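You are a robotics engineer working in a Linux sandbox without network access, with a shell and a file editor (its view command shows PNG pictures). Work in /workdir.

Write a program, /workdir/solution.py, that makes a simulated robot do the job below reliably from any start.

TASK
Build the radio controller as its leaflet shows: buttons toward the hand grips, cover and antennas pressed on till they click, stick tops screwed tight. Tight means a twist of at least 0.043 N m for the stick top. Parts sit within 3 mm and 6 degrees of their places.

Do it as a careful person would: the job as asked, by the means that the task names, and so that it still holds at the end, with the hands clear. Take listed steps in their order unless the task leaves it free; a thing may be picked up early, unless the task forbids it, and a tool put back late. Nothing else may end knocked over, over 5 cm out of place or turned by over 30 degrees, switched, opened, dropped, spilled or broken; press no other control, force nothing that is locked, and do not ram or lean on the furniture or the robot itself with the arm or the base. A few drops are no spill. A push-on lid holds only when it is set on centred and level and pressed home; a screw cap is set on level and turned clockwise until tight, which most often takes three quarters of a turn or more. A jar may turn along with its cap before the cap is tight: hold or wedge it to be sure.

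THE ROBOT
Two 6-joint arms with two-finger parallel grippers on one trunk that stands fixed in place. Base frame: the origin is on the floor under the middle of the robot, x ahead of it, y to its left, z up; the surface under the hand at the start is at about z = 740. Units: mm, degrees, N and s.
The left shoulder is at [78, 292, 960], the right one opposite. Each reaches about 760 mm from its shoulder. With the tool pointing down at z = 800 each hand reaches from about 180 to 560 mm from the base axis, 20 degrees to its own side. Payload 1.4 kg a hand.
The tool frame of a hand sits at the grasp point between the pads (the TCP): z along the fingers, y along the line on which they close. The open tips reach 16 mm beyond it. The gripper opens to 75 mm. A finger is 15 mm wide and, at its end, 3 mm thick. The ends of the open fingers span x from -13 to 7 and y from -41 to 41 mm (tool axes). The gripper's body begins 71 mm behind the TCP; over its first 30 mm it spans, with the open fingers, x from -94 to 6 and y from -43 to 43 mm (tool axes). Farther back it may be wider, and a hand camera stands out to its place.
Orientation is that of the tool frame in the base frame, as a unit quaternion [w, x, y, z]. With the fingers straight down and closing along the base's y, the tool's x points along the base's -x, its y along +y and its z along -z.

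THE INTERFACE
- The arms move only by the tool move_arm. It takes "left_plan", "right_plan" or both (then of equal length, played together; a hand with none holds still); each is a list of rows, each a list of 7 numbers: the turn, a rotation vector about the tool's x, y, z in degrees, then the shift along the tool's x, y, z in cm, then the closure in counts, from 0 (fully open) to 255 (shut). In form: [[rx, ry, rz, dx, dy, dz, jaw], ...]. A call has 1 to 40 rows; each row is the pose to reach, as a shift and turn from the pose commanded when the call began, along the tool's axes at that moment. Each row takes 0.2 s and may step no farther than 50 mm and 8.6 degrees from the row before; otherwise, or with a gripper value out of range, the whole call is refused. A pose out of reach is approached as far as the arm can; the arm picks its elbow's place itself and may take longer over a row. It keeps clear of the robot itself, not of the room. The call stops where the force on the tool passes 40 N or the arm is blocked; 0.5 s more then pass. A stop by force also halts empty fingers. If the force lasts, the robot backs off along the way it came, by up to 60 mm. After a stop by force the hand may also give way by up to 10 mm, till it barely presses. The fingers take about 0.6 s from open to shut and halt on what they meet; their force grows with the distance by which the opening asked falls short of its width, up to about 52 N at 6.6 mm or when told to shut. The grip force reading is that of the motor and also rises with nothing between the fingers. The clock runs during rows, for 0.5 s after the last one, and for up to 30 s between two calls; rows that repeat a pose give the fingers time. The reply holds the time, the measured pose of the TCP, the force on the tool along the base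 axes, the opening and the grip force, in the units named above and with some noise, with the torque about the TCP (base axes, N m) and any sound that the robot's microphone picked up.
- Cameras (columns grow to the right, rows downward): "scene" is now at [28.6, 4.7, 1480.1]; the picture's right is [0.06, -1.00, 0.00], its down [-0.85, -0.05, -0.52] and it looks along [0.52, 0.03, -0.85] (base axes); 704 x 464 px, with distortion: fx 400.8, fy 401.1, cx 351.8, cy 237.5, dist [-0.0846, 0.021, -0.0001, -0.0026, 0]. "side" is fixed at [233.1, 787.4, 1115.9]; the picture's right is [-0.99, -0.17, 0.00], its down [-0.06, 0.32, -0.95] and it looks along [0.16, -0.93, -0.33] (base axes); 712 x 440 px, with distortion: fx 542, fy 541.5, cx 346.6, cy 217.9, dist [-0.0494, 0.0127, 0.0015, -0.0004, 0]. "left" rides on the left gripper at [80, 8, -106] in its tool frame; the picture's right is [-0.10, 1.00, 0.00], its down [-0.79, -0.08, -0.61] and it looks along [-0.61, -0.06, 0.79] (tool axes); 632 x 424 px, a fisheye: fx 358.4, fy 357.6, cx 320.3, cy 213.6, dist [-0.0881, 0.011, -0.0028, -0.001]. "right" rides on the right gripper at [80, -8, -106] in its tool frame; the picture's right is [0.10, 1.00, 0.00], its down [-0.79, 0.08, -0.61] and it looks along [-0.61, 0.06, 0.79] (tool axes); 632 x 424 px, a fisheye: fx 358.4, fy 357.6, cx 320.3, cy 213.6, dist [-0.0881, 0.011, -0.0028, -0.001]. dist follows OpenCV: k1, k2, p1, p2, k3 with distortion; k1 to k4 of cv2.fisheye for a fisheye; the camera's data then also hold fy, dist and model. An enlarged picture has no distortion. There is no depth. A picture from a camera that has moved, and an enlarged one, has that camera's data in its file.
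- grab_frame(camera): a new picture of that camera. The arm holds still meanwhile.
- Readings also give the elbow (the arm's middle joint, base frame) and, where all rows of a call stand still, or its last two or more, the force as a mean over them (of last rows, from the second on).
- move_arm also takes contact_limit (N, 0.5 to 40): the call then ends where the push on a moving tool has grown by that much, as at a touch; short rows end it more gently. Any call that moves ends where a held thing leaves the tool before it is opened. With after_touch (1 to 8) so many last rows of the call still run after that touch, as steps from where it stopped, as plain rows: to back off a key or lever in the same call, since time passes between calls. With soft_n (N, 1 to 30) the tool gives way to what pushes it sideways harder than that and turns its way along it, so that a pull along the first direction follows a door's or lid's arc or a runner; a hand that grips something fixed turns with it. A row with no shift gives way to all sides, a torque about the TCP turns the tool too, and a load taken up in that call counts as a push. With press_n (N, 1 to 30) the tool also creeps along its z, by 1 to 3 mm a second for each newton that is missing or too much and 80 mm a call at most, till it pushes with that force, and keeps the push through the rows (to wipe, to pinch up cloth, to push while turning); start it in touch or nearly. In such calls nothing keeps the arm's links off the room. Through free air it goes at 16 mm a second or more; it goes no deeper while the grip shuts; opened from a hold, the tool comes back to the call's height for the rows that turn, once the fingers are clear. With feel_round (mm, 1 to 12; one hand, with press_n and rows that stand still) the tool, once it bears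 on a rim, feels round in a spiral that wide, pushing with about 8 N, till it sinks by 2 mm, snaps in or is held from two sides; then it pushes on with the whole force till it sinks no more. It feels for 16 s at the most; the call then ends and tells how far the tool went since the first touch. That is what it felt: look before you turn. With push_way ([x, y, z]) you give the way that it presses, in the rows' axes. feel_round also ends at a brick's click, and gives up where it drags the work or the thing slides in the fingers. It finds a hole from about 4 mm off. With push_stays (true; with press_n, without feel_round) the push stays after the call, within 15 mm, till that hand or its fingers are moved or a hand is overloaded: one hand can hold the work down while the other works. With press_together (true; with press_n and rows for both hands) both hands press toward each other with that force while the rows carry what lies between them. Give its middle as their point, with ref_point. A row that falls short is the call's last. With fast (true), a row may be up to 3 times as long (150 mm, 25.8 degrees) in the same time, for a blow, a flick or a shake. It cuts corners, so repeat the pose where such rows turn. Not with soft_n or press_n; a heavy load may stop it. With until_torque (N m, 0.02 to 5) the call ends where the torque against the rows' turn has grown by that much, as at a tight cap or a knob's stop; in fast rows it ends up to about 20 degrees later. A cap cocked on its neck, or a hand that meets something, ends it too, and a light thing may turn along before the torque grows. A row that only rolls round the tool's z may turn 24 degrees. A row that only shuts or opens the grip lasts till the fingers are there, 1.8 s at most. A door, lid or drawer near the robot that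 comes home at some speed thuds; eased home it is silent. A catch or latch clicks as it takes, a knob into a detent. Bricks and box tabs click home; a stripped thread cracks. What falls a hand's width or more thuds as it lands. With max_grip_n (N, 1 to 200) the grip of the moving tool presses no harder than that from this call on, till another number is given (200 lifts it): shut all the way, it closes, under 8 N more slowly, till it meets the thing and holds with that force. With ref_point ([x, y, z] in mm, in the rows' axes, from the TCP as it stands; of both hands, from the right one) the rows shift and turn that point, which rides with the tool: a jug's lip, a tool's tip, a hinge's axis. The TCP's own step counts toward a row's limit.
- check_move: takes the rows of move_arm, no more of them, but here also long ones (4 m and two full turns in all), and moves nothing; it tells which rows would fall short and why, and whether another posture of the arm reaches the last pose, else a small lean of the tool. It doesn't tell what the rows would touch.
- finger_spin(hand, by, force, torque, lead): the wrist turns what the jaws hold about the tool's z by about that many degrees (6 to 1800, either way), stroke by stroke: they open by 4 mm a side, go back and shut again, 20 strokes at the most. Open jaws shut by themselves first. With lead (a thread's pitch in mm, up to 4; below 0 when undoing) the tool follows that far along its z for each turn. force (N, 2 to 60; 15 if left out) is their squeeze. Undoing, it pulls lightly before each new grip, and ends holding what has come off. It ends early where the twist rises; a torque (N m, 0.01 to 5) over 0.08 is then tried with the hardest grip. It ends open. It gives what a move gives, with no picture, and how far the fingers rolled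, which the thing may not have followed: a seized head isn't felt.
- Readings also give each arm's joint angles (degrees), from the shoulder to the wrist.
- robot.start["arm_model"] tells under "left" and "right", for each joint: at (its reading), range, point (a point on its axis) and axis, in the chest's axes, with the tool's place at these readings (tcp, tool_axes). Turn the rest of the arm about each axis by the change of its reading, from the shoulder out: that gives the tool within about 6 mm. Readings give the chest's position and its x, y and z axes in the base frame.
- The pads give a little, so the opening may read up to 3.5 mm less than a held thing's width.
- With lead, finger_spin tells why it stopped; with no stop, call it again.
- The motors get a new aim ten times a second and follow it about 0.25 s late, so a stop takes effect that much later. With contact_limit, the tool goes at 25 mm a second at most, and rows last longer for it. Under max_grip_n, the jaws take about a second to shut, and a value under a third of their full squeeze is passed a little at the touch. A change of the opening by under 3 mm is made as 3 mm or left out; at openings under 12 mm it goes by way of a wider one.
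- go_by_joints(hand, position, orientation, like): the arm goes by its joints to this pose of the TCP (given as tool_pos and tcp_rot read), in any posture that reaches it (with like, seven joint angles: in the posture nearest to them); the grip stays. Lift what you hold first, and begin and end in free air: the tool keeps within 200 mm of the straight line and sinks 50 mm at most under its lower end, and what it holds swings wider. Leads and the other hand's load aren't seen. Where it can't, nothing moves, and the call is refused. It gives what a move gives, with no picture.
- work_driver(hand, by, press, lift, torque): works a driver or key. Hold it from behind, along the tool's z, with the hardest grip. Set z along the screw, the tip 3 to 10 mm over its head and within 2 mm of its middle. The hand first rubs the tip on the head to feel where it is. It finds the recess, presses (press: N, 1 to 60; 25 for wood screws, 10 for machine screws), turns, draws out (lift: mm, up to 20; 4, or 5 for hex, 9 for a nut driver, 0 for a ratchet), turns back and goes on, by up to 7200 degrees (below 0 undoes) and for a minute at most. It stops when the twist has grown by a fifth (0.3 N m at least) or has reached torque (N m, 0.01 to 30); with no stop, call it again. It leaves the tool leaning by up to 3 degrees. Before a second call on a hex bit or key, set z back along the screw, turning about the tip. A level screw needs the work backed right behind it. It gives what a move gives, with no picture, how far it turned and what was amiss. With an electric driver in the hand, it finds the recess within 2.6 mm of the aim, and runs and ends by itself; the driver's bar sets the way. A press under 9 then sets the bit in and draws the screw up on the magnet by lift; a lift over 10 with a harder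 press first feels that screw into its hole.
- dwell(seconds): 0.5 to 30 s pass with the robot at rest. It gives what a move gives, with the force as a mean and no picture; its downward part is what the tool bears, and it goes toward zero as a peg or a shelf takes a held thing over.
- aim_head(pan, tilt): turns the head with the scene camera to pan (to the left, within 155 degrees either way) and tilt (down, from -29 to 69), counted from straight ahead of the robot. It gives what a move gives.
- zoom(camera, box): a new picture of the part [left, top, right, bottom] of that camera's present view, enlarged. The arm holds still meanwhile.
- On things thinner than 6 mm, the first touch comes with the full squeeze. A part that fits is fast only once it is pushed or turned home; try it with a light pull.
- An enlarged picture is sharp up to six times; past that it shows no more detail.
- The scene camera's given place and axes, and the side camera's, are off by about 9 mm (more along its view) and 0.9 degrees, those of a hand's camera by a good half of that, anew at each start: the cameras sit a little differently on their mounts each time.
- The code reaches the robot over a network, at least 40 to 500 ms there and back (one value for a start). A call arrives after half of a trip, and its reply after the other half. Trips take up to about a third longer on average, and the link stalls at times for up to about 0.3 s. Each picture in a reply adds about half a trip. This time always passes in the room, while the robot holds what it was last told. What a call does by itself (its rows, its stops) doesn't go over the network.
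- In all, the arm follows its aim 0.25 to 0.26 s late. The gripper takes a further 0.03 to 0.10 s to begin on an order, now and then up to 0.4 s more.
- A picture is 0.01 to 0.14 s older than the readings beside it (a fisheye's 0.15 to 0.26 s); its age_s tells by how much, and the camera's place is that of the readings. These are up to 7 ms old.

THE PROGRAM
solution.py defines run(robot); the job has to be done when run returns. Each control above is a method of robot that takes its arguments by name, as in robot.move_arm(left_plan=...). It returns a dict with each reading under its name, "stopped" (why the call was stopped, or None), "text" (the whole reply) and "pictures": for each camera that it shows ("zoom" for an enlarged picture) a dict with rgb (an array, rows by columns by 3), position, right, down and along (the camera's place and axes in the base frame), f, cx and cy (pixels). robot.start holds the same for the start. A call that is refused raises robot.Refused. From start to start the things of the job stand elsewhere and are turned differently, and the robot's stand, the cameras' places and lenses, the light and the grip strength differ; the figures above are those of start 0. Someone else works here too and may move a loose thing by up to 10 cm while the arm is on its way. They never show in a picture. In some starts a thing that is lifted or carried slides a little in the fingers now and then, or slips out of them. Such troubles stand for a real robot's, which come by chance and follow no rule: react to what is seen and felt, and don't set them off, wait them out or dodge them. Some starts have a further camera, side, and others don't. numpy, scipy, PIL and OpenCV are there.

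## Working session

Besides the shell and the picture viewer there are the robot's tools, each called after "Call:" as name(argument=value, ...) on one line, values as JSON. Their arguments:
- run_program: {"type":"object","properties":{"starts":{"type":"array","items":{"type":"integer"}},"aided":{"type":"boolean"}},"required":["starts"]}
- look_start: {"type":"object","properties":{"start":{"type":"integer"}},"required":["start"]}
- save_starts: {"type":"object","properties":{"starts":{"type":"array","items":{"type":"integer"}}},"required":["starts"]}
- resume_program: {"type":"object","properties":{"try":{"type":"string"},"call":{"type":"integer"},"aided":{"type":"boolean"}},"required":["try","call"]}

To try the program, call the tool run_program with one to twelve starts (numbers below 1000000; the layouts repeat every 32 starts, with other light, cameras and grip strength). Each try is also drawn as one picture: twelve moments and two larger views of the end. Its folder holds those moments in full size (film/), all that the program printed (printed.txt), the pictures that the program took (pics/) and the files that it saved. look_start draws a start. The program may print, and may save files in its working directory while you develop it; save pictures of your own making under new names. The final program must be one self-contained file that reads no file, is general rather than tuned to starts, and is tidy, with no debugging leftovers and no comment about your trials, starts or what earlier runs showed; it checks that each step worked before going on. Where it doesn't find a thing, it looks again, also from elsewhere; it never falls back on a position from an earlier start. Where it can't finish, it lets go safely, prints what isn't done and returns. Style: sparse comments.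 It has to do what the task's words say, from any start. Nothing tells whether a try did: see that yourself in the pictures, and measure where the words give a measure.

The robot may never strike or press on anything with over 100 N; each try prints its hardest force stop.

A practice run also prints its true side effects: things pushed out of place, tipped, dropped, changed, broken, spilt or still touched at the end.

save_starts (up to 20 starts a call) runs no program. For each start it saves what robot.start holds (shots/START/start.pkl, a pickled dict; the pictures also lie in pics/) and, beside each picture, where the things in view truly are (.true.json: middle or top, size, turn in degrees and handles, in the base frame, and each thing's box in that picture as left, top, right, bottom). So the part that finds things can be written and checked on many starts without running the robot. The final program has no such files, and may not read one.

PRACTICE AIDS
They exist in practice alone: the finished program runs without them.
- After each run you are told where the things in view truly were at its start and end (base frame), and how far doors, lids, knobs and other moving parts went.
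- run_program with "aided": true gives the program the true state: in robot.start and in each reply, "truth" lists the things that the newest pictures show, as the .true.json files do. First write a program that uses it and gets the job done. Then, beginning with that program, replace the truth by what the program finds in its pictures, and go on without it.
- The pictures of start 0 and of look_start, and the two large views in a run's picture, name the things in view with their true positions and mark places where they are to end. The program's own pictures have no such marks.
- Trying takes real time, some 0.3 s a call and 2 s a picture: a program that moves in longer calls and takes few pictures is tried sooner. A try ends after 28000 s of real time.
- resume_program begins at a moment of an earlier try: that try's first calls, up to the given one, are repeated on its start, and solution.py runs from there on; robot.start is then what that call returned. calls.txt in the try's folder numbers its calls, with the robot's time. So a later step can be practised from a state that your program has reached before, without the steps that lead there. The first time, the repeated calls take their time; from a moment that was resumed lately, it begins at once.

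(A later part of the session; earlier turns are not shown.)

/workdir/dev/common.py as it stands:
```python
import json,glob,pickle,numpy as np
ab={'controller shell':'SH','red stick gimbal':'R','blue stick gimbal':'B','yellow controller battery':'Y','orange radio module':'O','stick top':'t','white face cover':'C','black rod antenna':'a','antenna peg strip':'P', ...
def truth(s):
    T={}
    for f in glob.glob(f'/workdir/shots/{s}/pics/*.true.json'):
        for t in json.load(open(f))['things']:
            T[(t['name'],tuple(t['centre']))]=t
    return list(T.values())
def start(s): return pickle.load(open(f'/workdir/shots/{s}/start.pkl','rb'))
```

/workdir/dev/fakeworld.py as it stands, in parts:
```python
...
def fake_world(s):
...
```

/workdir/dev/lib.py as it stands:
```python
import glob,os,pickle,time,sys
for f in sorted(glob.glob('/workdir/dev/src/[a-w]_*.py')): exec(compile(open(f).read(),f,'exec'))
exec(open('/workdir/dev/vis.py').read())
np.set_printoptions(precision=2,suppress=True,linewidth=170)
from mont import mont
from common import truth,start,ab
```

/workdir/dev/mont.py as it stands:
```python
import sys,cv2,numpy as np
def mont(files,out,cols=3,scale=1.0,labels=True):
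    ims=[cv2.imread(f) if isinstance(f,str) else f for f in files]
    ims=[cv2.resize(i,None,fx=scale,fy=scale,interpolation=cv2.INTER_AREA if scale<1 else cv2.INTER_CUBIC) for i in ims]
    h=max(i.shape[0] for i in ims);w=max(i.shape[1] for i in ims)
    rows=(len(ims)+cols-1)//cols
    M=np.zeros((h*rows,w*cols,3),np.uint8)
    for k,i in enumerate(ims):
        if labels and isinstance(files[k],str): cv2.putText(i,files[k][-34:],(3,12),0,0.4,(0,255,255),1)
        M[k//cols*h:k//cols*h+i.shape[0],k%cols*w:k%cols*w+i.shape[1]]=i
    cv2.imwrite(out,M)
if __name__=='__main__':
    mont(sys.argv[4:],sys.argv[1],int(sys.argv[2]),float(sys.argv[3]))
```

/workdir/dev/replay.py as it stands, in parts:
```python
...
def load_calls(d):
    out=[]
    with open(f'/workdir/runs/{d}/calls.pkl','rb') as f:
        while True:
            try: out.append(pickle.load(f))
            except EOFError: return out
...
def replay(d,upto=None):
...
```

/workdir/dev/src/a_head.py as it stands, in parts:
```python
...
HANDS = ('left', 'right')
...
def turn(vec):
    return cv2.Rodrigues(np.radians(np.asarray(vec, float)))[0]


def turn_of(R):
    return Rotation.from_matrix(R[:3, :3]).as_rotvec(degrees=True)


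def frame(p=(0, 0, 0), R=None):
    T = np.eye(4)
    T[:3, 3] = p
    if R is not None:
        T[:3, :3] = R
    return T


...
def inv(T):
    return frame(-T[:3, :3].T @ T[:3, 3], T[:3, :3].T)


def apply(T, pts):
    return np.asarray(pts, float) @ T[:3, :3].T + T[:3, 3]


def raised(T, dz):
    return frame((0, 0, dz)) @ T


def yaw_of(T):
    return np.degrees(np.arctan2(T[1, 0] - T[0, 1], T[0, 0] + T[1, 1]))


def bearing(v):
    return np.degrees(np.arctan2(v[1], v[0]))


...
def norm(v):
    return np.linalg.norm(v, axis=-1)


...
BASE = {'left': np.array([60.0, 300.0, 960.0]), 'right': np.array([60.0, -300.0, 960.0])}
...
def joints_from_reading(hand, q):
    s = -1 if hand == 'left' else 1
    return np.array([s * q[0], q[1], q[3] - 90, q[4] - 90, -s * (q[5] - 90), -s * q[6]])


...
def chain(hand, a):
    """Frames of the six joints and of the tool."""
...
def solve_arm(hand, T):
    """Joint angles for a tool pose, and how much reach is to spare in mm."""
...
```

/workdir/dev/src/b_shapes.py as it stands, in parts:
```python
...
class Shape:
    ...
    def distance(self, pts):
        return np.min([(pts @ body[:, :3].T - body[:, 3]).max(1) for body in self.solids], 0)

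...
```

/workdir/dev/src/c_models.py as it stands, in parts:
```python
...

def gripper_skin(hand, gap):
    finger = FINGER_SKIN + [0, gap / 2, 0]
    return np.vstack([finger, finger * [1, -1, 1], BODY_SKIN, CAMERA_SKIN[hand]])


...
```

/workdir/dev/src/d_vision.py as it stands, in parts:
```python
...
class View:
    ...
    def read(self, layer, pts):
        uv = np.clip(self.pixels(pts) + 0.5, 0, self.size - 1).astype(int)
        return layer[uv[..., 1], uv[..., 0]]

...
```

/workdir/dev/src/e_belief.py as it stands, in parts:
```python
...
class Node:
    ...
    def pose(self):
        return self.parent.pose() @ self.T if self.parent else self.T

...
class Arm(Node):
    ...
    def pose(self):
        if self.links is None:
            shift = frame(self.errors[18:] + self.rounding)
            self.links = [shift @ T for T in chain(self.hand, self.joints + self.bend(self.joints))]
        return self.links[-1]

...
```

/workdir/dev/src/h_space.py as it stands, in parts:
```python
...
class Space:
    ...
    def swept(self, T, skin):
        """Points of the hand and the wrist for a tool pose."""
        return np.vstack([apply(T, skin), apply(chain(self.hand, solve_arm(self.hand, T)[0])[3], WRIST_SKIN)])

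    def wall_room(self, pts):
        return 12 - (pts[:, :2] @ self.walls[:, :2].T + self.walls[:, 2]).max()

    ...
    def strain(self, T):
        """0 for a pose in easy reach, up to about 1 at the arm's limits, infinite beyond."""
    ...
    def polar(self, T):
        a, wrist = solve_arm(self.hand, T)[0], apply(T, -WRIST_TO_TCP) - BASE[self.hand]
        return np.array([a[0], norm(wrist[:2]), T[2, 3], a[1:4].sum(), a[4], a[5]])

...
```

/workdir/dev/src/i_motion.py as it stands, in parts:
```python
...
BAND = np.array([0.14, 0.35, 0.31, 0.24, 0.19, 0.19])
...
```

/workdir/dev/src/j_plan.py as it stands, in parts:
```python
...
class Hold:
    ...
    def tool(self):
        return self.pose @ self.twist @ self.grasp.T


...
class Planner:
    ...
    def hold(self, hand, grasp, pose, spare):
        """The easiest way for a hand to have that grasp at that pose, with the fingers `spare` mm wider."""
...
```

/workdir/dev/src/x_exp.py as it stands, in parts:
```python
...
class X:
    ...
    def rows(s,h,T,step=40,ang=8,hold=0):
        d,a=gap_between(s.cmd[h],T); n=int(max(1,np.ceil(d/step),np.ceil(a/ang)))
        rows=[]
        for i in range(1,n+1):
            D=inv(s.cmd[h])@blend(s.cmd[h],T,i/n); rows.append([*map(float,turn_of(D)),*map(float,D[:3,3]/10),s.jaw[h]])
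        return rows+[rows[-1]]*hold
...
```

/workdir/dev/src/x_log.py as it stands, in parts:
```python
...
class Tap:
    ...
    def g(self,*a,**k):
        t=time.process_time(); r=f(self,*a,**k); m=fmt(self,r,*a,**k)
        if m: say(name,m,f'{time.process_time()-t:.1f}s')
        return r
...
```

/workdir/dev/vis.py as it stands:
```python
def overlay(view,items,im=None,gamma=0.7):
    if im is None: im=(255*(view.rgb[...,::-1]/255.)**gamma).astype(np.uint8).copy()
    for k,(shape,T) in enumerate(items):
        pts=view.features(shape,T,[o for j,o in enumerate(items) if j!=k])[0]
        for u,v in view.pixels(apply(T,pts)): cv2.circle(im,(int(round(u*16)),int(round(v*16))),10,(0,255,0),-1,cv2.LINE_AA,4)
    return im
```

View /workdir/runs/017_start14/film.png

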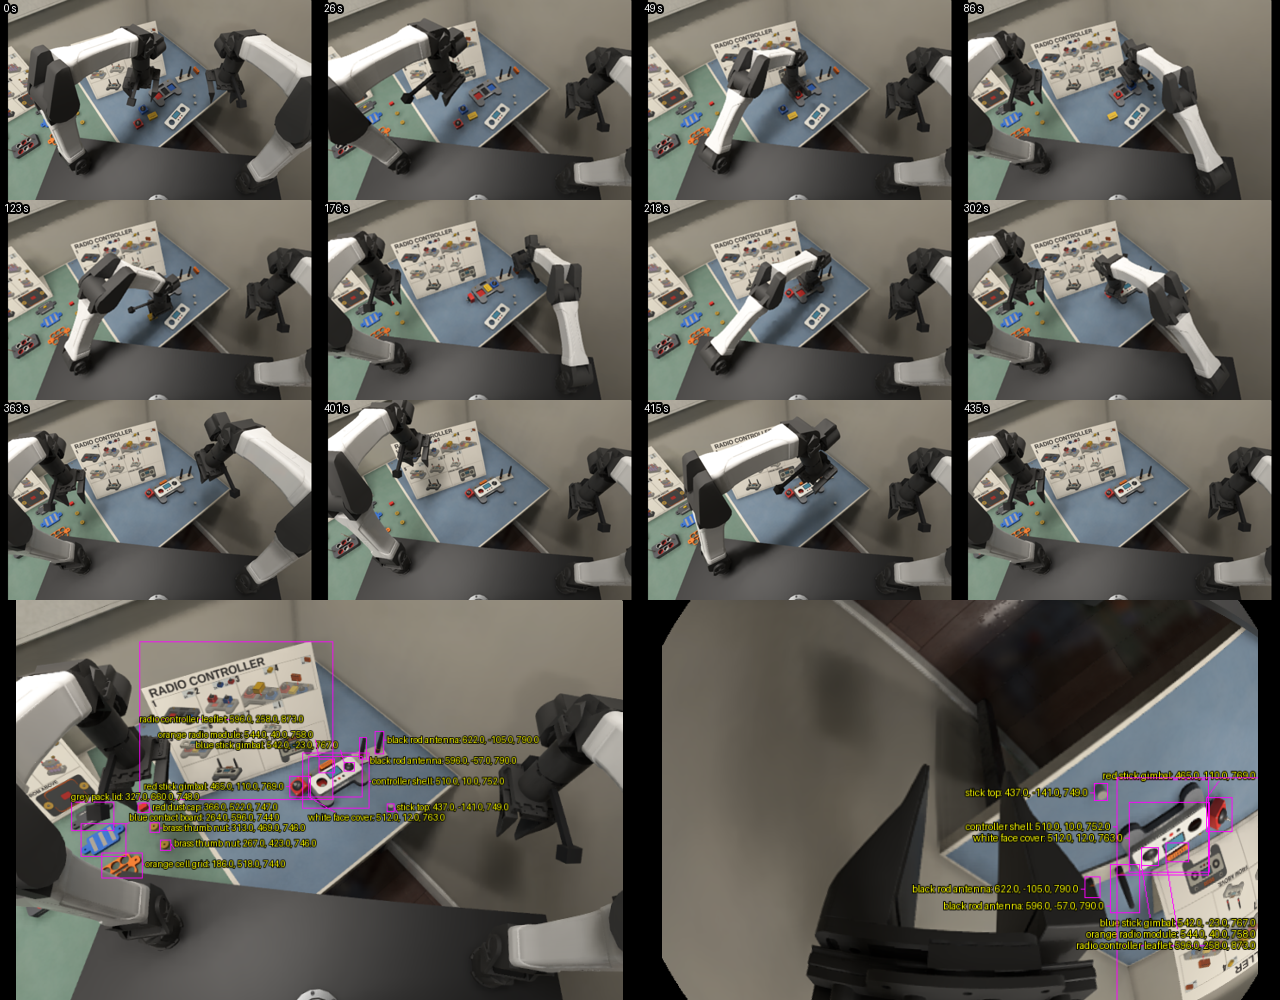

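```bash
cd /workdir/runs; awk -F'[][]' '$2>=72 && $2<=118' 017_start14/log.txt | grep -v "as a mean\|match" | cut -c1-190 | head -90; cd ../dev; cat > tr.py <<'E'
# tr.py run a b names: truth per call
exec(open('lib.py').read()); exec(open('replay.py').read())
C=load_calls(sys.argv[1]); last={}
for k in range(int(sys.argv[2]),min(len(C),int(sys.argv[3])+1)):
    n,a,r=C[k]
    if isinstance(r,str): continue
    o=[]
    for t in r.get('truth') or []:
        if t['name'] in ab and ab[t['name']] in sys.argv[4].split(','):
            key=ab[t['name']]; v=(tuple(np.round(t['centre'],0)),round(t['yaw']))
            if v not in last.setdefault(key,[])[-2 if key in 'ta' else -1:]:
                last[key].append(v); o.append(f"{key} {np.array(t['centre'])} {t['yaw']} sz{t.get('size')}")
    if o: print(k,n,f"t={r['t']:.0f}",'; '.join(o))
E
python3 tr.py 017_start14 55 135 SH,R,B
```

```text
[72] track blue e0.78 c0.89 seen0.88 [372.78 125.16 760.04] yaw 41.1 lean 0.4 0.1s
[72] held [-2.02  0.03 -0.72  0.03 -0.49 -0.03] 38.9
[74] track shell e0.85 c1.00 seen1.24 [495.99  23.21 739.98] yaw -47.6 lean 0.0 0.1s
[74] track red e0.76 c1.00 seen0.68 [465.02  57.44 744.73] yaw 42.5 lean 0.1 0.0s
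[74] track blue e0.68 c0.85 seen0.88 [523.22  -8.84 779.32] yaw 42.4 lean 0.0 0.0s
[76] track shell e0.87 c0.99 seen0.80 [496.06  23.19 739.97] yaw -47.6 lean 0.0 0.1s
[76] track red none [465.06  57.36 744.75] yaw 42.5 lean 0.1 0.1s
[76] track blue e0.76 c0.87 seen0.88 [526.55 -11.96 761.61] yaw 42.7 lean 0.6 0.0s
[76] hover 9 [-0.99 -0.25 16.07  0.02  0.58  0.28] [-1.19 -0.52 16.73 -0.11  0.63  0.25] [0.23 0.13 0.24 0.25 0.24 0.29]
[78] track shell e0.85 c1.00 seen0.76 [495.98  23.38 739.97] yaw -47.6 lean 0.0 0.1s
[78] track red none [464.95  57.54 744.75] yaw 42.6 lean 0.1 0.1s
[78] track blue e0.76 c0.87 seen0.88 [525.05 -11.49 755.79] yaw 42.3 lean 0.3 0.0s
[78] hover 3 [-1.82  1.81 10.95  0.28  0.3  -0.05] [-2.08  0.65 10.91  0.14  0.3  -0.13] [0.21 0.12 0.21 0.22 0.2  0.26]
[79] again [ 0.46 -1.27 16.03 -0.15 -0.06  0.22]
[80] again [-0.47  1.51  8.08  0.04  0.05 -0.05]
[81] again [-0.5  -0.82 17.45  0.05 -0.06 -0.04]
[82] in [ 1.28 -0.43 10.2   0.06 -0.53 -0.03] [3.9 2.5 0.2]
[83] track shell e0.86 c1.00 seen0.83 [496.06  23.29 739.97] yaw -47.6 lean 0.0 0.1s
[83] track red none [465.07  57.48 744.75] yaw 42.5 lean 0.1 0.1s
[83] track blue e0.75 c0.88 seen0.88 [528.39  -9.84 756.  ] yaw 42.5 lean 0.6 0.0s
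[83] seen [ 1.56 -0.27 11.12 -0.   -0.59  0.09]
[85] track shell e0.88 c1.00 seen0.92 [496.03  23.17 739.97] yaw -47.6 lean 0.0 0.1s
[85] track red none [465.02  57.34 744.75] yaw 42.5 lean 0.1 0.1s
[85] track blue e0.74 c0.86 seen0.88 [528.98 -10.06 772.28] yaw 42.4 lean 0.4 0.0s
[85] hover 9 [ 1.95 -1.16 28.05 -0.15 -0.44  0.02] [ 1.93 -0.77 27.4  -0.11 -0.39 -0.05] [0.18 0.11 0.21 0.2  0.17 0.23]
[87] track shell e0.87 c0.98 seen0.75 [496.33  23.24 739.97] yaw -47.6 lean 0.0 0.1s
[87] track red none [465.34  57.41 744.74] yaw 42.5 lean 0.1 0.1s
[87] track blue e0.77 c0.86 seen0.88 [525.49 -13.34 755.61] yaw 42.3 lean 0.5 0.0s
[87] hover 3 [-2.95 -0.78  9.83  0.18  0.56 -0.22] [-3.13 -0.67 10.73  0.14  0.52 -0.11] [0.18 0.1  0.19 0.19 0.16 0.21]
[88] again [-2.75 -0.43 11.14  0.11  0.33 -0.01]
[89] again [ 1.75 -1.05 13.8   0.06  0.05 -0.02]
[90] again [ 1.79  0.11 12.92 -0.04 -0.13  0.05]
[91] in [-0.28  0.42  2.27  0.34 -0.29 -0.07] [ 1.   1.1 -0.4]
[92] down [ 0.57  2.34  0.85  0.07 -0.24  0.14] [-2.5 -2.3 -0.2]
[93] track shell e0.87 c0.99 seen0.76 [495.98  24.01 739.96] yaw -47.5 lean 0.0 0.1s
[93] track red none [464.91  58.12 744.75] yaw 42.7 lean 0.1 0.0s
[93] track blue e0.72 c0.84 seen0.75 [527.59  -9.91 746.84] yaw 42.4 lean 0.3 0.0s
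[93] seen [ 0.37 -0.36  1.97 -0.07 -0.33 -0.15]
[94] press 4 [-7.3 -4.8  3.5] [525.99  -9.35 742.84]
[98] track shell e0.89 c1.00 seen1.08 [496.13  24.02 739.96] yaw -47.5 lean 0.0 0.1s
[98] track red none [465.08  58.15 744.75] yaw 42.6 lean 0.1 0.0s
[98] track blue e0.84 c0.97 seen0.88 [527.36  -9.99 744.87] yaw 42.3 lean 0.4 0.0s
[98] RESULT blue [ 0.05 -0.18 -0.01  0.02  0.45 -0.22]
[98] PLAN battery left 0 30 True 0.11144444444444446 0.9347199571397398
[101] scan left missing [] leaflet 1.37 0.1s
[102] track battery e0.97 c1.00 seen1.00 [341.81  73.96 740.  ] yaw -147.9 lean 0.0 0.1s
[104] track battery e0.97 c1.00 seen1.00 [342.53  74.86 740.  ] yaw -147.7 lean 0.0 0.1s
[106] track battery e0.94 c1.00 seen1.00 [342.45  74.81 740.  ] yaw -147.6 lean 0.0 0.1s
[106] before grip [-0.18 -0.34 -0.04 -0.06 -0.06  0.1 ]
[106] before grip [-0.18 -0.34 -0.04 -0.06 -0.06  0.1 ]
[109] track battery e0.96 c1.00 seen0.71 [343.25  73.87 761.11] yaw -147.6 lean 0.4 0.1s
[109] held [-0.06 -0.01  0.17 -0.15 -0.03  0.12] 29.0
[111] track shell e0.86 c1.00 seen1.26 [498.35  23.99 739.96] yaw -47.4 lean 0.0 0.2s
[111] track red none [467.25  58.07 744.74] yaw 42.7 lean 0.1 0.1s
[111] track blue e0.87 c0.99 seen0.73 [529.78  -9.82 744.7 ] yaw 42.3 lean 0.2 0.0s
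[111] track battery e0.94 c1.00 seen0.72 [448.6   59.41 782.34] yaw 135.2 lean 11.8 0.0s
[113] track shell none [498.37  23.93 739.96] yaw -47.4 lean 0.0 0.3s
[113] track red none [467.27  58.02 744.74] yaw 42.7 lean 0.1 0.1s
[113] track blue none [529.78  -9.82 744.7 ] yaw 42.3 lean 0.2 0.1s
[113] track battery e0.95 c1.00 seen0.72 [471.98  46.35 780.94] yaw 134.4 lean 7.3 0.0s
[113] TROUBLE the shell is not where it was
[115] scan scene missing ['shell'] leaflet 1.37 0.1s
[117] track antenna e0.93 c0.78 seen0.67 [595.71 -57.42 747.99] yaw 0.0 lean 0.0 0.1s
[118] identify shell True [512.31  11.68 740.  ] yaw -48.9 lean 0.0 0.2s
[118] scan right missing [] leaflet 1.37 0.4s
[118] PLAN battery left 0 30 True 0 0.9420268479946412
55 move_arm t=51 SH [491.  23. 752.] -47.0 sz[160.0, 118.0, 25.0]; R [462.  59. 768.] -47.0 sz[40.0, 40.0, 45.0]; B [371. 127. 762.] 132.0 sz[40.0, 40.0, 45.0]
57 move_arm t=54 R [461.  59. 767.] -47.0 sz[40.0, 40.0, 45.0]
70 move_arm t=74 B [371. 127. 763.] 132.0 sz[40.0, 40.0, 45.0]
71 move_arm t=76 B [370. 125. 782.] 132.0 sz[40.0, 40.0, 45.0]
73 move_arm t=80 B [520.  -7. 802.] 133.0 sz[40.0, 40.0, 45.0]
75 move_arm t=82 B [524. -10. 785.] 133.0 sz[40.0, 40.0, 45.0]
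77 move_arm t=84 B [522. -10. 779.] 133.0 sz[40.0, 40.0, 45.0]Traceback (most recent call last):
  File "/workdir/dev/tr.py", line 13, in <module>
    if o: print(k,n,f"t={r['t']:.0f}",'; '.join(o))
                         ~^^^^^
KeyError: 't'
```

```bash
cd /workdir/runs; sed -i "s/f\"t={r\['t'\]:.0f}\"/f\"t={r.get('t',0):.0f}\"/" ../dev/tr.py; awk -F'[][]' '$2>=115 && $2<=135' 017_start3/log.txt | grep -v "as a mean\|match" | cut -c1-170 | grep -v "track \(red\|blue\)" | head -50; cd ../dev;  python3 tr.py 017_start3 112 137 SH,R,Y | sed 's/ sz[^]]*]//g'; echo; grep -h "hover\|again\|\] in \|down" ../runs/017_start10/log.txt | tail -8 | cut -c1-170
```

```text
[115] track battery e0.97 c1.00 seen0.78 [315.54 -43.2  761.32] yaw -0.1 lean 0.2 0.1s
[115] held [-0.    0.05  1.32  0.01 -0.05 -0.03] 45.0
[117] track shell e0.88 c1.00 seen0.61 [311.88 110.03 740.08] yaw 84.2 lean 0.0 0.4s
[117] track battery e0.93 c1.00 seen0.78 [290.64  53.27 783.47] yaw 81.7 lean 9.7 0.0s
[119] track shell e0.73 c1.00 seen0.89 [315.71 133.45 740.08] yaw 86.1 lean 0.3 0.3s
[119] track battery e0.87 c1.00 seen0.78 [326.56 152.68 769.49] yaw 85.6 lean 8.9 0.0s
[119] hover 9 [ 44.53 -10.24  24.52  -2.93  -8.56   1.39] [19.94 -9.38 24.61 -3.17 -8.54 -0.47] [0.16 0.13 0.26 0.36 0.24 0.23]
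[121] track shell e0.84 c1.00 seen0.36 [316.07 133.59 740.06] yaw 86.1 lean 0.2 0.1s
[121] track battery e0.77 c0.71 seen0.78 [312.46 128.18 757.31] yaw 86.2 lean 0.5 0.0s
[121] hover 3 [-5.36  2.68 11.61  0.08 -0.63  0.1 ] [-5.71  3.08 12.33  0.22 -0.63  0.12] [0.14 0.11 0.19 0.33 0.22 0.21]
[122] again [-8.6   4.09 11.98  0.28 -0.01  0.01]
[123] again [-7.89  3.55 13.72  0.11 -0.16  0.01]
[124] again [-6.42  2.67 11.89 -0.19 -0.59  0.11]
[125] in [-6.76  1.37 11.38 -0.12 -0.43 -0.19] [1.9 3.2 0.2]
[126] track shell e0.81 c1.00 seen0.36 [316.63 133.57 740.07] yaw 86.0 lean 0.2 0.1s
[126] track battery e0.93 c0.86 seen0.59 [313.13 126.83 755.75] yaw 86.0 lean 0.2 0.0s
[126] seen [-6.91  3.01 10.77  0.07 -0.27  0.05]
[128] track shell e0.68 c1.00 seen0.43 [316.25 133.36 740.08] yaw 86.0 lean 0.2 0.1s
[128] track battery e0.93 c0.92 seen0.58 [309.65 121.13 760.69] yaw 85.8 lean 1.2 0.0s
[128] hover 9 [-13.45   6.09  16.04   0.65   1.09  -0.16] [-12.66   5.75  15.66   0.56   0.9   -0.18] [0.14 0.1  0.17 0.28 0.19 0.19]
[130] track shell e0.76 c1.00 seen0.42 [316.04 133.46 740.12] yaw 86.0 lean 0.2 0.1s
[130] track battery e0.94 c0.93 seen0.78 [313.39 127.29 764.74] yaw 86.1 lean 0.4 0.0s
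[130] hover 3 [-3.97  1.71 21.35 -0.46 -0.94  0.21] [-6.43  2.2  19.7  -0.27 -0.46  0.09] [0.13 0.1  0.17 0.27 0.18 0.17]
[131] again [-9.2   4.57 12.9   0.21 -0.1  -0.31]
[132] again [-10.47   4.02   9.35  -0.14   0.33  -0.11]
[133] again [-6.87  3.4  14.91  0.21 -0.62 -0.21]
[134] in [-5.51  3.56  9.93  0.01 -0.58  0.1 ] [-2.1 -3.1  1. ]
[135] track shell e0.85 c1.00 seen0.36 [315.96 133.52 740.1 ] yaw 86.1 lean 0.2 0.1s
[135] track battery e0.92 c0.90 seen0.78 [312.31 128.52 755.96] yaw 86.1 lean 0.5 0.0s
[135] seen [-5.22  3.31 10.94 -0.03 -0.66  0.02]
112 move_arm t=96 SH [312.  99. 752.] 83.0; R [303.  54. 767.] 173.0; Y [318. -43. 750.] 0.0
113 move_arm t=97 Y [317. -43. 751.] 0.0
114 move_arm t=98 Y [317. -43. 771.] 0.0
116 move_arm t=103 SH [315. 109. 752.] 84.0; R [308.  67. 771.] 174.0; Y [292.  54. 794.] 82.0
118 move_arm t=106 SH [320. 133. 752.] 86.0; R [314. 103. 770.] 176.0; Y [327. 151. 780.] 86.0
120 move_arm t=108 R [314.  97. 772.] 176.0; Y [313. 128. 768.] 86.0
122 move_arm t=110 R [313.  80. 775.] 176.0; Y [312. 124. 767.] 86.0
123 move_arm t=110 R [313.  81. 774.] 176.0; Y [313. 126. 769.] 86.0
124 move_arm t=111 Y [313. 127. 767.] 86.0
127 move_arm t=114 Y [310. 121. 771.] 86.0
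129 move_arm t=115 Y [315. 128. 778.] 86.0
131 move_arm t=116 Y [313. 126. 770.] 86.0
132 move_arm t=117 Y [313. 125. 767.] 86.0
133 move_arm t=117 Y [313. 128. 771.] 86.0
134 move_arm t=119 Y [313. 128. 767.] 86.0
136 move_arm t=120 Y [310. 122. 773.] 86.0

[81] down [-0.78 -0.19  0.47 -0.25  0.08 -0.05] [ 5.  -2.  -0.1]
[120] hover 9 [ 0.51  0.53 19.63  0.29  0.13  0.06] [-2.   -0.21 19.53  0.19  0.29  0.22] [0.18 0.11 0.14 0.25 0.19 0.32]
[122] hover 3 [-1.89 -0.01 11.37  0.17 -0.01  0.01] [-0.4  -0.99 11.64 -0.02  0.03  0.06] [0.15 0.1  0.13 0.22 0.16 0.29]
[123] again [ 0.19 -0.84 15.67 -0.08  0.02  0.05]
[124] again [-0.05  1.07 15.57  0.23 -0.    0.04]
[125] again [ 0.14 -0.51 11.4   0.18 -0.01  0.03]
[126] in [ 0.62  0.19  6.04 -0.03 -0.12  0.01] [ 0.   1.3 -0.5]
[127] down [-0.92  0.08  2.18 -0.18 -0.02  0.1 ] [-5.3 -6.2  1.3]
```

```bash
cd /workdir/dev; cat > t17.py <<'E'
exec(open('lib.py').read()); exec(open('replay.py').read())
rec=[]
for s in (0,4,6,11,16,17):
    C=load_calls(f'017_start{s}'); st=C[0][2]
    cmd={h:chain(h,joints_from_reading(h,st[h+'_joint angles']))[-1] for h in HANDS}
    q={h:joints_from_reading(h,st[h+'_joint angles']) for h in HANDS}
    for k,(n,a,r) in enumerate(C):
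        if n!='move_arm' or isinstance(r,str): continue
        h='left' if 'left_plan' in a else 'right'; rows=np.array(a[h+'_plan'])
        path=[cmd[h]@frame(row[3:6]*10,turn(row[:3])) for row in rows]
        aims=np.array([solve_arm(h,T)[0] for T in path]); prev=solve_arm(h,cmd[h])[0]
        cmd[h]=path[-1]; new=joints_from_reading(h,r[h+'_joint angles'])
        rec.append(dict(s=s,k=k,h=h,prev=prev,aims=aims,before=q[h],after=new,spare=solve_arm(h,cmd[h])[1],jaw=rows[-1,6],force=r[h+'_force'],gap=r[h+'_finger_gap']))
        q[h]=new
        if r['stopped']: cmd[h]=chain(h,new)[-1]
pickle.dump(rec,open('/tmp/moves.pkl','wb'))
for s in (0,6,11):
  for h in HANDS:
    R=[r for r in rec if r['s']==s and r['h']==h and len(r['aims'])>8 and np.abs(r['aims'][-1]-r['before']).max()>8 and np.abs(r['aims'][-1]-r['before'])[5]<100]
    print(s,h)
    for r in R[::max(1,len(R)//6)]:
        print('  ',r['k'],r['after']-r['aims'][-1],'cart',(chain(h,r['after'])[-1]-chain(h,r['aims'][-1])[-1])[:3,3],round(r['spare']))
E
python3 t17.py
```

```text
0 left
   51 [ 0.07 -0.34 -0.14  0.02 -0.12 -0.1 ] cart [ 1.58 -0.75  2.41] 137
   88 [ 0.06 -0.1   0.14  0.03 -0.06 -0.17] cart [-0.29  0.63  0.22] 46
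   113 [-0.45 -0.4   0.18  0.6   0.64  0.26] cart [-2.96 -0.12  0.27] 248
   177 [ 0.21 -0.47  0.25  0.39 -0.21 -0.35] cart [-1.01  2.04  2.21] 142
   211 [-0.45  0.42  0.11 -0.25  0.26 -0.2 ] cart [ 0.81 -0.59 -2.04] 173
   239 [-0.32 -0.43  0.68 -0.28  0.07  0.14] cart [-2.58 -0.95  0.3 ] 88
   450 [-0.23 -0.05  0.88 -0.4   0.15 -0.3 ] cart [-2.34 -0.89 -4.28] 16
   477 [-0.07  0.6   0.16 -0.23  0.23  0.04] cart [-0.77  0.45 -4.16] 239
   486 [-0.45  0.07  0.18 -0.41  0.09  0.31] cart [ 1.28 -1.38 -1.14] 179
0 right
   131 [-0.35 -0.34  0.04  0.76  0.48  0.22] cart [-1.32 -2.91  1.48] 61
   141 [-0.17 -0.36 -0.4   0.82 -0.09 -0.18] cart [ 1.47 -1.    4.05] 90
   171 [ 0.06 -0.19 -0.29  0.06 -0.34 -0.07] cart [1.97 0.91 1.85] 146
   176 [ 0.11  0.45 -0.07 -0.02  0.35  0.05] cart [ 0.37  1.44 -1.32] 162
   212 [-0.2  -0.36  0.04  0.37 -0.02  0.07] cart [ 0.02 -1.62  2.37] 110
   228 [ 0.2   0.29  0.22 -0.04 -0.18 -0.6 ] cart [-0.81  0.65 -1.82] 163
   363 [-0.16 -0.35  0.48 -0.47 -0.01  0.24] cart [ 1.23 -0.87  0.91] 24
   487 [-0.19 -0.9   0.14  0.14 -0.16 -0.27] cart [ 1.47 -1.97  8.63] 3
   497 [-0.23  0.75 -0.65  0.34  0.46  0.24] cart [ 1.07 -0.46 -4.18] 75
   512 [-0.14  0.4   0.28 -0.16  0.25  0.24] cart [-0.44 -1.63 -5.34] 67
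   514 [ 0.33 -0.01 -0.27 -0.13 -0.28 -0.46] cart [1.66 0.9  0.86] 166
6 left
   34 [-0.01 -0.48  0.   -0.01  0.04 -0.57] cart [0.81 0.53 1.83] 238
   68 [-0.29  0.86 -0.78  0.7   0.05 -0.36] cart [-1.71 -1.7  -3.16] 68
   174 [ 0.23 -0.5   0.72 -0.59 -0.23  0.19] cart [0.62 0.69 0.66] 49
   317 [ 0.25 -0.42  0.47  0.4  -0.45 -0.34] cart [-2.74  2.59  1.23] 167
   415 [-0.05 -0.49  0.14  0.4   0.19 -0.14] cart [-1.18  0.72  3.35] 17
   454 [-0.38 -0.25 -0.27  0.43 -0.24 -0.1 ] cart [-0.59 -3.36  2.49] 124
   471 [-0.45  0.19 -0.43  0.15  0.28  0.32] cart [ 1.54 -0.78  0.95] 165
6 right
   95 [-0.   -0.78  0.26 -0.11 -0.22 -0.61] cart [ 1.18 -0.21  5.58] 9
   110 [-0.08 -0.11  0.18  0.61 -0.07  0.16] cart [-1.38 -2.85 -0.58] 18
   127 [ 0.36 -0.36  0.19  0.17  0.18  0.19] cart [-2.22  2.44  1.62] 117
   138 [-0.07 -0.11 -0.01  0.67 -0.47 -0.37] cart [-0.33 -2.96  0.21] 32
   173 [ 0.23  0.34 -0.15  0.04  0.23  0.08] cart [ 0.43  1.53 -0.61] 160
   300 [-0.26 -0.95  1.16 -0.25  0.48  0.27] cart [-1.59 -2.33  2.58] 48
   311 [-0.19  0.38 -0.36  0.59 -0.21 -0.3 ] cart [ 1.08 -1.47 -2.54] 286
   316 [ 0.3  -0.2   0.17 -0.03 -0.12  0.02] cart [-0.75  0.75  0.09] 159
11 left
   86 [ 0.08 -0.46  0.9  -0.73 -0.01  0.16] cart [-1.36  0.88 -0.63] 139
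   125 [ 0.19  0.03 -0.21 -0.    0.11  0.03] cart [1.8  1.24 0.81] 47
   177 [ 0.2  -0.28  0.07  0.01 -0.24 -0.15] cart [0.72 0.28 1.49] 124
   300 [-0.35  0.12  0.43 -0.45  0.1  -0.19] cart [ 0.27 -0.86 -2.3 ] 171
   398 [-0.3  -0.29  0.03  0.09  0.17 -0.2 ] cart [-1.06 -2.27  2.63] 14
   424 [ 0.09  0.24  0.52 -0.27  0.   -0.11] cart [-2.19  0.96 -3.82] 207
   436 [ 0.01  0.7  -0.32  0.32  0.2   0.24] cart [-0.51  0.63 -4.27] 189
   454 [-0.46  0.17  0.04 -0.05 -0.12 -0.17] cart [ 0.56 -1.88 -0.8 ] 171
11 right
   301 [-0.04 -0.63  0.95 -0.14 -0.08 -0.04] cart [-1.45 -1.38  1.04] 14
   313 [-0.03  1.   -0.7   0.23 -0.02 -0.12] cart [ 0.11 -0.26 -6.08] 21
   328 [ 0.46  0.35 -0.16 -0.62 -0.03 -0.33] cart [ 3.01  2.43 -1.19] 164
```

```bash
cd /workdir/dev; cat > t18.py <<'E'
exec(open('lib.py').read())
rec=pickle.load(open('/tmp/moves.pkl','rb'))
out=[]
for i,r in enumerate(rec):
    q=r['before']
    for a in r['aims']: q=np.clip(q,a-BAND,a+BAND)
    h=r['h']; P=chain(h,q)[-1]; A=chain(h,r['after'])[-1]; B=chain(h,r['before'])[-1]
    R=turn((0,0,-q[0])); r['res']=R@(A-P)[:3,3]; r['mv']=R@(P-B)[:3,3]; r['jr']=r['after']-q; r['rot']=R@turn_of(A@inv(P))
    r['cm']=norm((chain(h,r['aims'][-1])[-1]-chain(h,r['prev'])[-1])[:3,3]); r['z']=A[2,3]; r['side']=(r['aims'][-1]-q)/BAND
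    r['free']=abs(75*(1-r['jaw']/255)-r['gap'])<3 and r['cm']>0.3
for lo,hi in ((0,12),(12,30),(30,80),(80,400)):
  for a,b in ((0,6),(6,40),(40,900)):
    S=[r for r in rec if r['free'] and lo<=r['spare']<hi and a<=norm(r['mv'])<b and abs(r['aims'][-1][5]-r['before'][5])<90]
    if len(S)>3: print('spare',lo,hi,'move',a,b,len(S),'mean',np.mean([r['res'] for r in S],0),'sd',np.std([r['res'] for r in S],0),'rot',np.std([r['rot'] for r in S],0),'joint',np.std([r['jr'] for r in S],0))
S=[r for r in rec if r['free'] and norm(r['mv'])>6 and r['spare']>40]
for j in range(6):
    x=np.array([r['side'][j] for r in S]); y=np.array([(r['aims'][-1]-r['after'])[j] for r in S]); m=np.abs(x)>0.99
    print(j,m.sum(),np.polyfit(x[m],y[m],1),np.std(y[m]-np.polyval(np.polyfit(x[m],y[m],1),x[m])), [round(np.polyfit(x[k],y[k],1)[0],2) for s in (0,4,6,11,16,17) for h in HANDS if (k:=m&np.array([r['s']==s and r['h']==h for r in S])).sum()>10])
X=np.array([(a['res'],b['res']) for a,b in zip(rec,rec[1:]) if a['free'] and b['free'] and a['h']==b['h']])
print(len(X),[np.corrcoef(X[:,0,j],X[:,1,j])[0,1].round(2) for j in range(3)])
E
python3 t18.py
```

```text
spare 0 12 move 40 900 12 mean [-1.86  0.16 -1.97] sd [2.13 1.03 4.52] rot [0.1  0.7  0.13] joint [0.11 0.7  1.   0.84 0.14 0.16]
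spare 12 30 move 0 6 12 mean [ 0.09  0.18 -0.58] sd [0.91 0.55 1.67] rot [0.12 0.25 0.14] joint [0.06 0.24 0.42 0.32 0.11 0.13]
spare 12 30 move 6 40 31 mean [-0.72 -0.07 -1.27] sd [1.36 0.95 1.87] rot [0.08 0.29 0.15] joint [0.11 0.24 0.52 0.39 0.1  0.13]
spare 12 30 move 40 900 17 mean [-0.34 -0.05 -0.05] sd [0.83 1.26 1.56] rot [0.13 0.23 0.14] joint [0.12 0.38 0.62 0.44 0.13 0.15]
spare 30 80 move 0 6 7 mean [ 0.01 -0.45 -0.09] sd [1.08 0.52 1.07] rot [0.1  0.24 0.09] joint [0.08 0.08 0.26 0.24 0.11 0.09]
spare 30 80 move 6 40 36 mean [-0.49  0.05 -0.42] sd [0.65 0.83 1.  ] rot [0.08 0.17 0.12] joint [0.1  0.21 0.33 0.26 0.1  0.11]
spare 30 80 move 40 900 17 mean [-0.51 -0.27 -0.38] sd [0.72 0.95 1.15] rot [0.14 0.18 0.1 ] joint [0.12 0.27 0.36 0.28 0.16 0.13]
spare 80 400 move 0 6 16 mean [-0.22  0.1  -0.15] sd [1.31 0.68 0.52] rot [0.08 0.22 0.15] joint [0.12 0.13 0.18 0.19 0.08 0.13]
spare 80 400 move 6 40 116 mean [-0.72 -0.05 -0.52] sd [0.92 0.76 0.67] rot [0.1  0.19 0.11] joint [0.12 0.17 0.21 0.22 0.1  0.15]
spare 80 400 move 40 900 78 mean [-0.36  0.22 -0.14] sd [0.93 0.81 0.85] rot [0.17 0.19 0.19] joint [0.18 0.21 0.25 0.25 0.18 0.21]
0 242 [ 0.15 -0.01] 0.14349422748068721 [np.float64(0.18), np.float64(0.2), np.float64(0.1), np.float64(0.18), np.float64(0.12), np.float64(0.17), np.float64(0.15), np.float64(0.15), np.float64(0.12)]
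1 357 [ 0.37 -0.03] 0.18237722968117653 [np.float64(0.42), np.float64(0.38), np.float64(0.3), np.float64(0.33), np.float64(0.41), np.float64(0.41), np.float64(0.34), np.float64(0.28), np.float64(0.38), np.float64(0.38)]
2 353 [ 0.27 -0.06] 0.2485626786097676 [np.float64(0.21), np.float64(0.15), np.float64(0.22), np.float64(0.38), np.float64(0.28), np.float64(0.34), np.float64(0.21), np.float64(0.31), np.float64(0.34)]
3 356 [0.2 0. ] 0.2232823113921367 [np.float64(0.19), np.float64(0.22), np.float64(0.14), np.float64(0.25), np.float64(0.24), np.float64(0.05), np.float64(0.27), np.float64(0.2), np.float64(0.14), np.float64(0.21)]
4 220 [0.13 0.04] 0.1496400622884287 [np.float64(0.09), np.float64(0.2), np.float64(0.12), np.float64(0.16), np.float64(0.06), np.float64(0.08), np.float64(0.14), np.float64(0.21), np.float64(0.09)]
5 283 [0.22 0.04] 0.18104513813870263 [np.float64(0.25), np.float64(0.29), np.float64(0.26), np.float64(0.23), np.float64(0.24), np.float64(0.19), np.float64(0.25), np.float64(0.23), np.float64(0.18)]
263 [np.float64(0.27), np.float64(0.1), np.float64(0.33)]
```

```bash
cd /workdir/dev; cat > t19.py <<'E'
exec(open('lib.py').read()); exec(open('replay.py').read())
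j=replay(sys.argv[1],int(sys.argv[2])); g=j.g; w=j.world; hand=sys.argv[3]
sp=g['Space'](w,hand); arm=w.arms[hand]
print('arm',arm.pose()[:3,3],sp.polar(arm.pose()),'strain',sp.strain(arm.pose()))
print('other',w.arms[g['other'](hand)].pose()[:3,3], 'berth',g['berth'](w,hand)[:3,3])
for t in w.things: print(t.kind,t.found,t.pose()[:3,3],round(yaw_of(t.pose())))
skin=g['gripper_skin'](hand,arm.gap)
def why(T):
    pts=sp.swept(T,skin); return dict(strain=sp.strain(T),wall=round(sp.wall_room(pts),1),bodies=[round(s.distance(apply(inv(P),pts)).min()-m) for s,P,m in sp.bodies])
print('now',why(arm.pose())); print('berth',why(g['berth'](w,hand)))
if j.hold: print('hold',j.hold.tool()[:3,3],sp.polar(j.hold.tool()),why(raised(j.hold.tool(),20)))
E
python3 t19.py 017_start15 37 right; grep -v match ../runs/017_start15/log.txt | grep "scan\|PLAN" | head -12 | cut -c1-150
```

```text
red gimbal: the right arm has no clear way
red gimbal: the right arm has no clear way
red gimbal: the right arm has no clear way
red gimbal: the right arm has no clear way
red gimbal: the right arm has no clear way
red gimbal: the right arm has no clear way
red gimbal: the right arm has no clear way
red gimbal: the right arm has no clear way
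red gimbal: the right arm has no clear way
red gimbal: the right arm has no clear way
Stopped: too many tries
Not done: red gimbal, blue gimbal, battery, radio module, cover, top of the red stick, top of the blue stick, antenna by the red stick, antenna by the blue stick
arm [ 276.55 -261.42  969.95] [ 10.17 263.49 969.95  -0.16  -0.15  -0.22] strain 0.0
other [272.45 357.   969.64] berth [ 276.66 -261.8   970.  ]
shell True [393.43 102.25 740.01] -38
cover True [308.93 -24.34 739.97] -49
red True [363.48 323.16 740.01] -94
blue True [293.26 223.94 740.01] 55
battery True [ 443.94 -143.68  740.  ] 42
module True [636.12  69.14 740.  ] 18
strip True [503.89 -53.03 740.01] 112
antenna True [513.06 -78.21 748.  ] 0
antenna True [492.92 -28.14 748.  ] 0
top True [538.46  45.6  740.  ] 0
top True [ 562.91 -129.51  740.  ] 0
leaflet True [535.77 247.62 740.02] -45
now {'strain': np.float64(0.0), 'wall': np.float64(12.5), 'bodies': [234, 197, 349, 315, 191, 339, 230, 184, 200, 253, 229, 492, 346, 465, 474]}
berth {'strain': np.float64(0.0), 'wall': np.float64(12.0), 'bodies': [235, 198, 350, 316, 191, 338, 230, 184, 200, 253, 229, 492, 347, 466, 474]}
[14] scan scene missing [] leaflet 1.28 2.1s
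[18] scan left missing [] leaflet 1.28 0.6s
[21] scan right missing [] leaflet 1.28 0.6s
[28] scan scene missing [] leaflet 1.28 0.4s
[31] scan right missing [] leaflet 1.28 0.3s
[35] scan left missing [] leaflet 1.28 0.4s
[35] PLAN red left 0 40 True 0.11666666666666667 0.8668069254557373
[35] PLAN red left 0 40 True 0.11666666666666667 0.8668069254557373
[35] PLAN red left 0 40 True 0.11666666666666667 0.8668069254557373
[35] PLAN red left 0 40 True 0.11666666666666667 0.8668069254557373
[35] PLAN red left 0 40 True 0.11666666666666667 0.8668069254557373
[35] PLAN red left 0 40 True 0.11666666666666667 0.8668069254557373
```

```bash
cd /workdir/dev; python3 t19.py 017_start3 235 right
```

```text
battery: the battery does not go home
battery: the left arm stopped: stopped in row 5 (left hand): the held thing left the tool; the commanded pose is now the measured one
diverged at 171 grab_frame move_arm
arm [ 275.99 -259.05  967.44] [ 10.58 265.3  967.44   0.51   0.07  -0.52] strain 0.0
other [296.87  -5.47 839.22] berth [ 276.66 -261.8   970.  ]
shell True [316.73 134.17 740.12] 86
cover True [ 469.76 -183.41  739.97] -52
red True [313.1   88.69 744.98] -94
blue True [320.24 180.21 744.87] 86
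battery True [296.3   -4.89 740.  ] -30
module True [385.33 -73.04 740.  ] 29
strip True [486.54  -4.22 740.  ] 138
antenna True [507.63 -22.4  747.98] 0
antenna True [467.57  13.87 748.03] 0
top True [509.98 138.6  740.  ] 0
top True [481.08 -71.25 740.  ] 0
leaflet True [574.21 181.33 740.  ] -44
now {'strain': np.float64(0.0), 'wall': np.float64(15.8), 'bodies': [247, 195, 253, 299, 193, 183, 242, 218, 218, 313, 210, 476, 67, 84, 95]}
berth {'strain': np.float64(0.0), 'wall': np.float64(13.3), 'bodies': [250, 197, 256, 302, 196, 186, 245, 220, 222, 314, 211, 480, 70, 86, 98]}
hold [295.59  -6.1  768.3 ] [ 52.15 420.28 768.3    0.    -0.     7.38] {'strain': np.float64(0.0), 'wall': np.float64(239.3), 'bodies': [30, 116, 22, 53, 11, 50, 66, 109, 63, 127, 117, 224, -51, -61, -58]}
```

```bash
cd /workdir/dev; cat > t20.py <<'E'
exec(open('lib.py').read()); exec(open('fakeworld.py').read())
for s in range(32):
    w=fake_world(s); o=[]
    for t in w.things[:-1]:
        if not t.found: o.append(t.kind+'?'); continue
        p=t.pose()[:3,3]; d={h:norm((p-BASE[h])[:2]) for h in HANDS}; h=min(d,key=d.get)
        if t.kind=='shell': o.append(f'SH({p[0]:.0f},{p[1]:.0f},{yaw_of(t.pose()):.0f}) L{d["left"]:.0f} R{d["right"]:.0f}')
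        elif t.kind!='strip' and (d[h]>640 or p[0]<(245 if t.kind=='cover' else 212)):
            o.append(f"{t.kind}({p[0]:.0f},{p[1]:.0f},{yaw_of(t.pose()):.0f}) {h[0]}{d[h]:.0f} rel{(yaw_of(t.pose())-bearing(p-BASE[h])+90)%180-90:.0f}")
    print(s,' '.join(o))
E
python3 t20.py
```

```text
0 SH(410,100,-43) L403 R532 antenna(657,-18,-36) r660 rel-61
1 SH(338,-127,-87) L509 R328 cover(223,-165,-90) r212 rel50 top(207,-36,-121) r302 rel-2
2 SH(385,138,-70) L363 R545 red(183,129,-53) l211 rel1 blue(196,226,-28) l155 rel1
3 SH(309,99,83) L320 R471
4 SH(379,143,99) L356 R546 cover(234,63,-35) l294 rel19
5 SH(453,54,-71) L464 R529 top(689,-86,145) r664 rel-54
6 SH(462,122,63) L440 R583
7 SH(486,39,28) L499 R544 module(732,-102,157) r701 rel-39 top(686,-28,-15) r683 rel-38
8 SH(430,-385,81) L778 R380 cover(221,-449,86) r219 rel-51
9 SH(421,228,-145) L368 R639
10 SH(446,70,-39) L449 R535 antenna(668,-7,-45) r675 rel-71
11 SH(429,157,-43) L396 R588 antenna(648,21,-39) l651 rel-14
12 SH(492,49,-24) L500 R555 battery(703,0,47) l710 rel72 antenna(645,-27,-44) r646 rel-69 antenna(684,-64,-44) r667 rel-65
13 SH(367,-300,-91) L674 R307 cover(215,-313,107) r156 rel-68 top(208,-540,-110) r282 rel-52
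14 SH(493,25,-47) L513 R542
15 SH(393,102,-38) L387 R522
16 SH(400,138,-156) L377 R555
17 SH(429,162,120) L394 R592 blue(209,270,-30) l152 rel-19
18 SH(476,88,170) L467 R569 module(661,-57,-165) r648 rel-7
19 SH(427,180,15) L386 R604 top(682,30,51) l678 rel74
20 SH(432,62,131) L441 R519 top(721,-22,169) r717 rel-34
21 SH(400,149,-54) L373 R563 red(199,166,10) l193 rel54
22 SH(402,156,-41) L371 R570 top(635,10,175) l644 rel22
23 SH(428,-208,-74) L627 R379
24 SH(465,109,-45) L448 R576 antenna(673,49,-23) l662 rel-1
25 SH(400,117,179) L386 R538
26 SH(436,170,-44) L398 R602 blue(675,43,-175) l667 rel28
27 SH(523,20,-92) L541 R563 antenna(696,-66,-27) r678 rel-47 antenna(744,-91,-27) r715 rel-44
28 SH(351,-142,-94) L529 R331 cover(215,-115,-102) r241 rel28 battery(182,-448,-112) r192 rel-61 top(204,-401,-84) r176 rel-49
29 SH(489,38,-22) L503 R546 antenna(671,-9,-63) r677 rel-88 antenna(695,-57,-63) r680 rel-84
30 SH(442,36,-45) L464 R509 antenna(629,-7,-42) r640 rel-69 top(691,-23,-151) r689 rel5
31 SH(468,-177,98) L628 R426
```

```bash
cd /workdir/runs; cat 017_start*/log.txt | grep NOTE | sed 's/^\[[0-9]*\] //' | grep -v "as a mean" | cut -c1-140 | sed 's/[0-9][0-9.]*/N/g' | sort | uniq -c | sort -rn | head; for s in 0 4 6 9 11 16 17; do echo -n "$s: "; grep -A1 "snap" 017_start$s/log.txt | grep "press" | awk '{printf "%s ",$3}'; echo; done; grep "TROUBLE\|PLAN" 017_start9/log.txt | cut -c1-100 | head -30; grep -h "STROKES" 017_start*/log.txt | cut -c1-50 | tr '\n' ';'; grep stroke 017_start0/log.txt | cut -c1-40 | tr '\n' ';'
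```

```text
     22 NOTE move_arm ['heard: snap']
      4 NOTE move_arm ['stopped in row N (left hand): the held thing left the tool; the commanded pose is now the measured one']
0: 22 16 16 
4: 22 16 16 
6: 22 16 16 
9: 22 16 16 
11: 22 16 16 
16: 16 16 16 
17: 22 16 16 
[46] PLAN red left -12 40 True 0.32912488009964663 0.9760067548329804
[72] PLAN blue left 0 40 True 0.11666666666666667 0.8668069254557373
[81] TROUBLE the left arm stopped: stopped in row 5 (left hand): the held thing left the tool; the c
[82] PLAN blue left 0 40 True 0 1.1619795081345472
[115] PLAN battery left -12 30 True 0.18918183436032526 1.0443885966718027
[144] PLAN module left 30 44 True 0.5939004109452651 1.1301770588902302
[149] TROUBLE things have been moved
[151] PLAN module left 30 44 True 0.5987794522200384 1.1299530890276714
[179] PLAN cover left 0 58 False 0.06333333333333334 0.06333333333333334
[190] TROUBLE the left arm stopped: stopped in row 11 (left hand): the held thing left the tool; the
[193] PLAN cover right 8 58 False 0.09744700385923671 0.09744700385923671
[211] PLAN cover left 0 58 True 0.06333333333333334 0.9829129038505056
[238] PLAN top left 30 15 True 1.233757775214798 1.0062273113437583
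[342] TROUBLE the left arm stopped: stopped in row 17 (left hand): the held thing left the tool; the
[363] PLAN top left -12 15 True 0.14717359292846768 0.160964347328114
[457] PLAN antenna left 0 13.5 True 0.2851851851851852 0.2851851851851852
[485] PLAN antenna left -12 13.5 True 0.3684925032986368 0.374454153267468
[282] STROKES left 0 210 1.000150977995884;[377] STROKES left 0 210 1.000239891743286;[230] STROKES left 0 210 1.0002754788531738;[327] STROKES left 0 210 1.0024092301680516;[209] STROKES left 0 210 1.0002661755132405;[324] STROKES left 0 210 1.0007130134742335;[200] STROKES left 0 210 1.000277359676176;[296] STROKES left 0 210 1.0006070164576393;[282] STROKES left 0 210 1.0014063310020738;[378] STROKES left 0 210 1.0013788766452156;[229] STROKES left 0 210 1.0004714311665253;[344] STROKES left 0 210 1.0004162745523377;[267] STROKES left 0 210 1.0006825732592168;[343] STROKES left -12 210 1.1372972732012272;[388] STROKES left 0 210 1.0001796762611515;[293] stroke 210 0.037 3.53 [ 1.3 -0.7 -;[299] stroke 420 0.054 3.14 [0.9 0.  0.3;[304] stroke 630 -0.004 2.73 [ 0.7 -0.5 ;[310] stroke 840 0.008 2.49 [ 0.6 -1.5 -;[315] stroke 1050 0.036 2.08 [ 0.2 -0.1 ;[321] stroke 1260 0.031 1.63 [ 0.2 -0.1 ;[326] stroke 1470 0.018 1.23 [0.  0.7 0.;[332] stroke 1680 0.037 0.86 [ 0.6 -0.8 ;[337] stroke 1890 0.055 0.45 [ 0.5 -0.2 ;[343] stroke 2100 0.025 0.14 [ 0.3  0.  ;[349] stroke 2310 0.148 -0.13 [ 0.6 -0.6;[391] stroke 210 0.015 3.26 [1.1 0.2 0.3;[397] stroke 420 0.007 2.95 [-0.6  0.2 -;[402] stroke 630 -0.014 2.54 [ 1.3 -0.6 ;[408] stroke 840 0.054 2.27 [1.1 0.2 0.6;[413] stroke 1050 0.023 1.86 [ 1.7 -1.  ;[419] stroke 1260 0.034 1.47 [ 1.1 -2.3 ;[424] stroke 1470 0.013 1.06 [ 1.2 -0.7 ;[430] stroke 1680 0.028 0.74 [-0.3 -0.3 ;[435] stroke 1890 0.041 0.33 [1.1 0.  0.;[441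] stroke 2100 0.02 -0.07 [ 1.7 -1.9 ;[447] stroke 2310 0.112 -0.03 [-0.4 -0.2;
```

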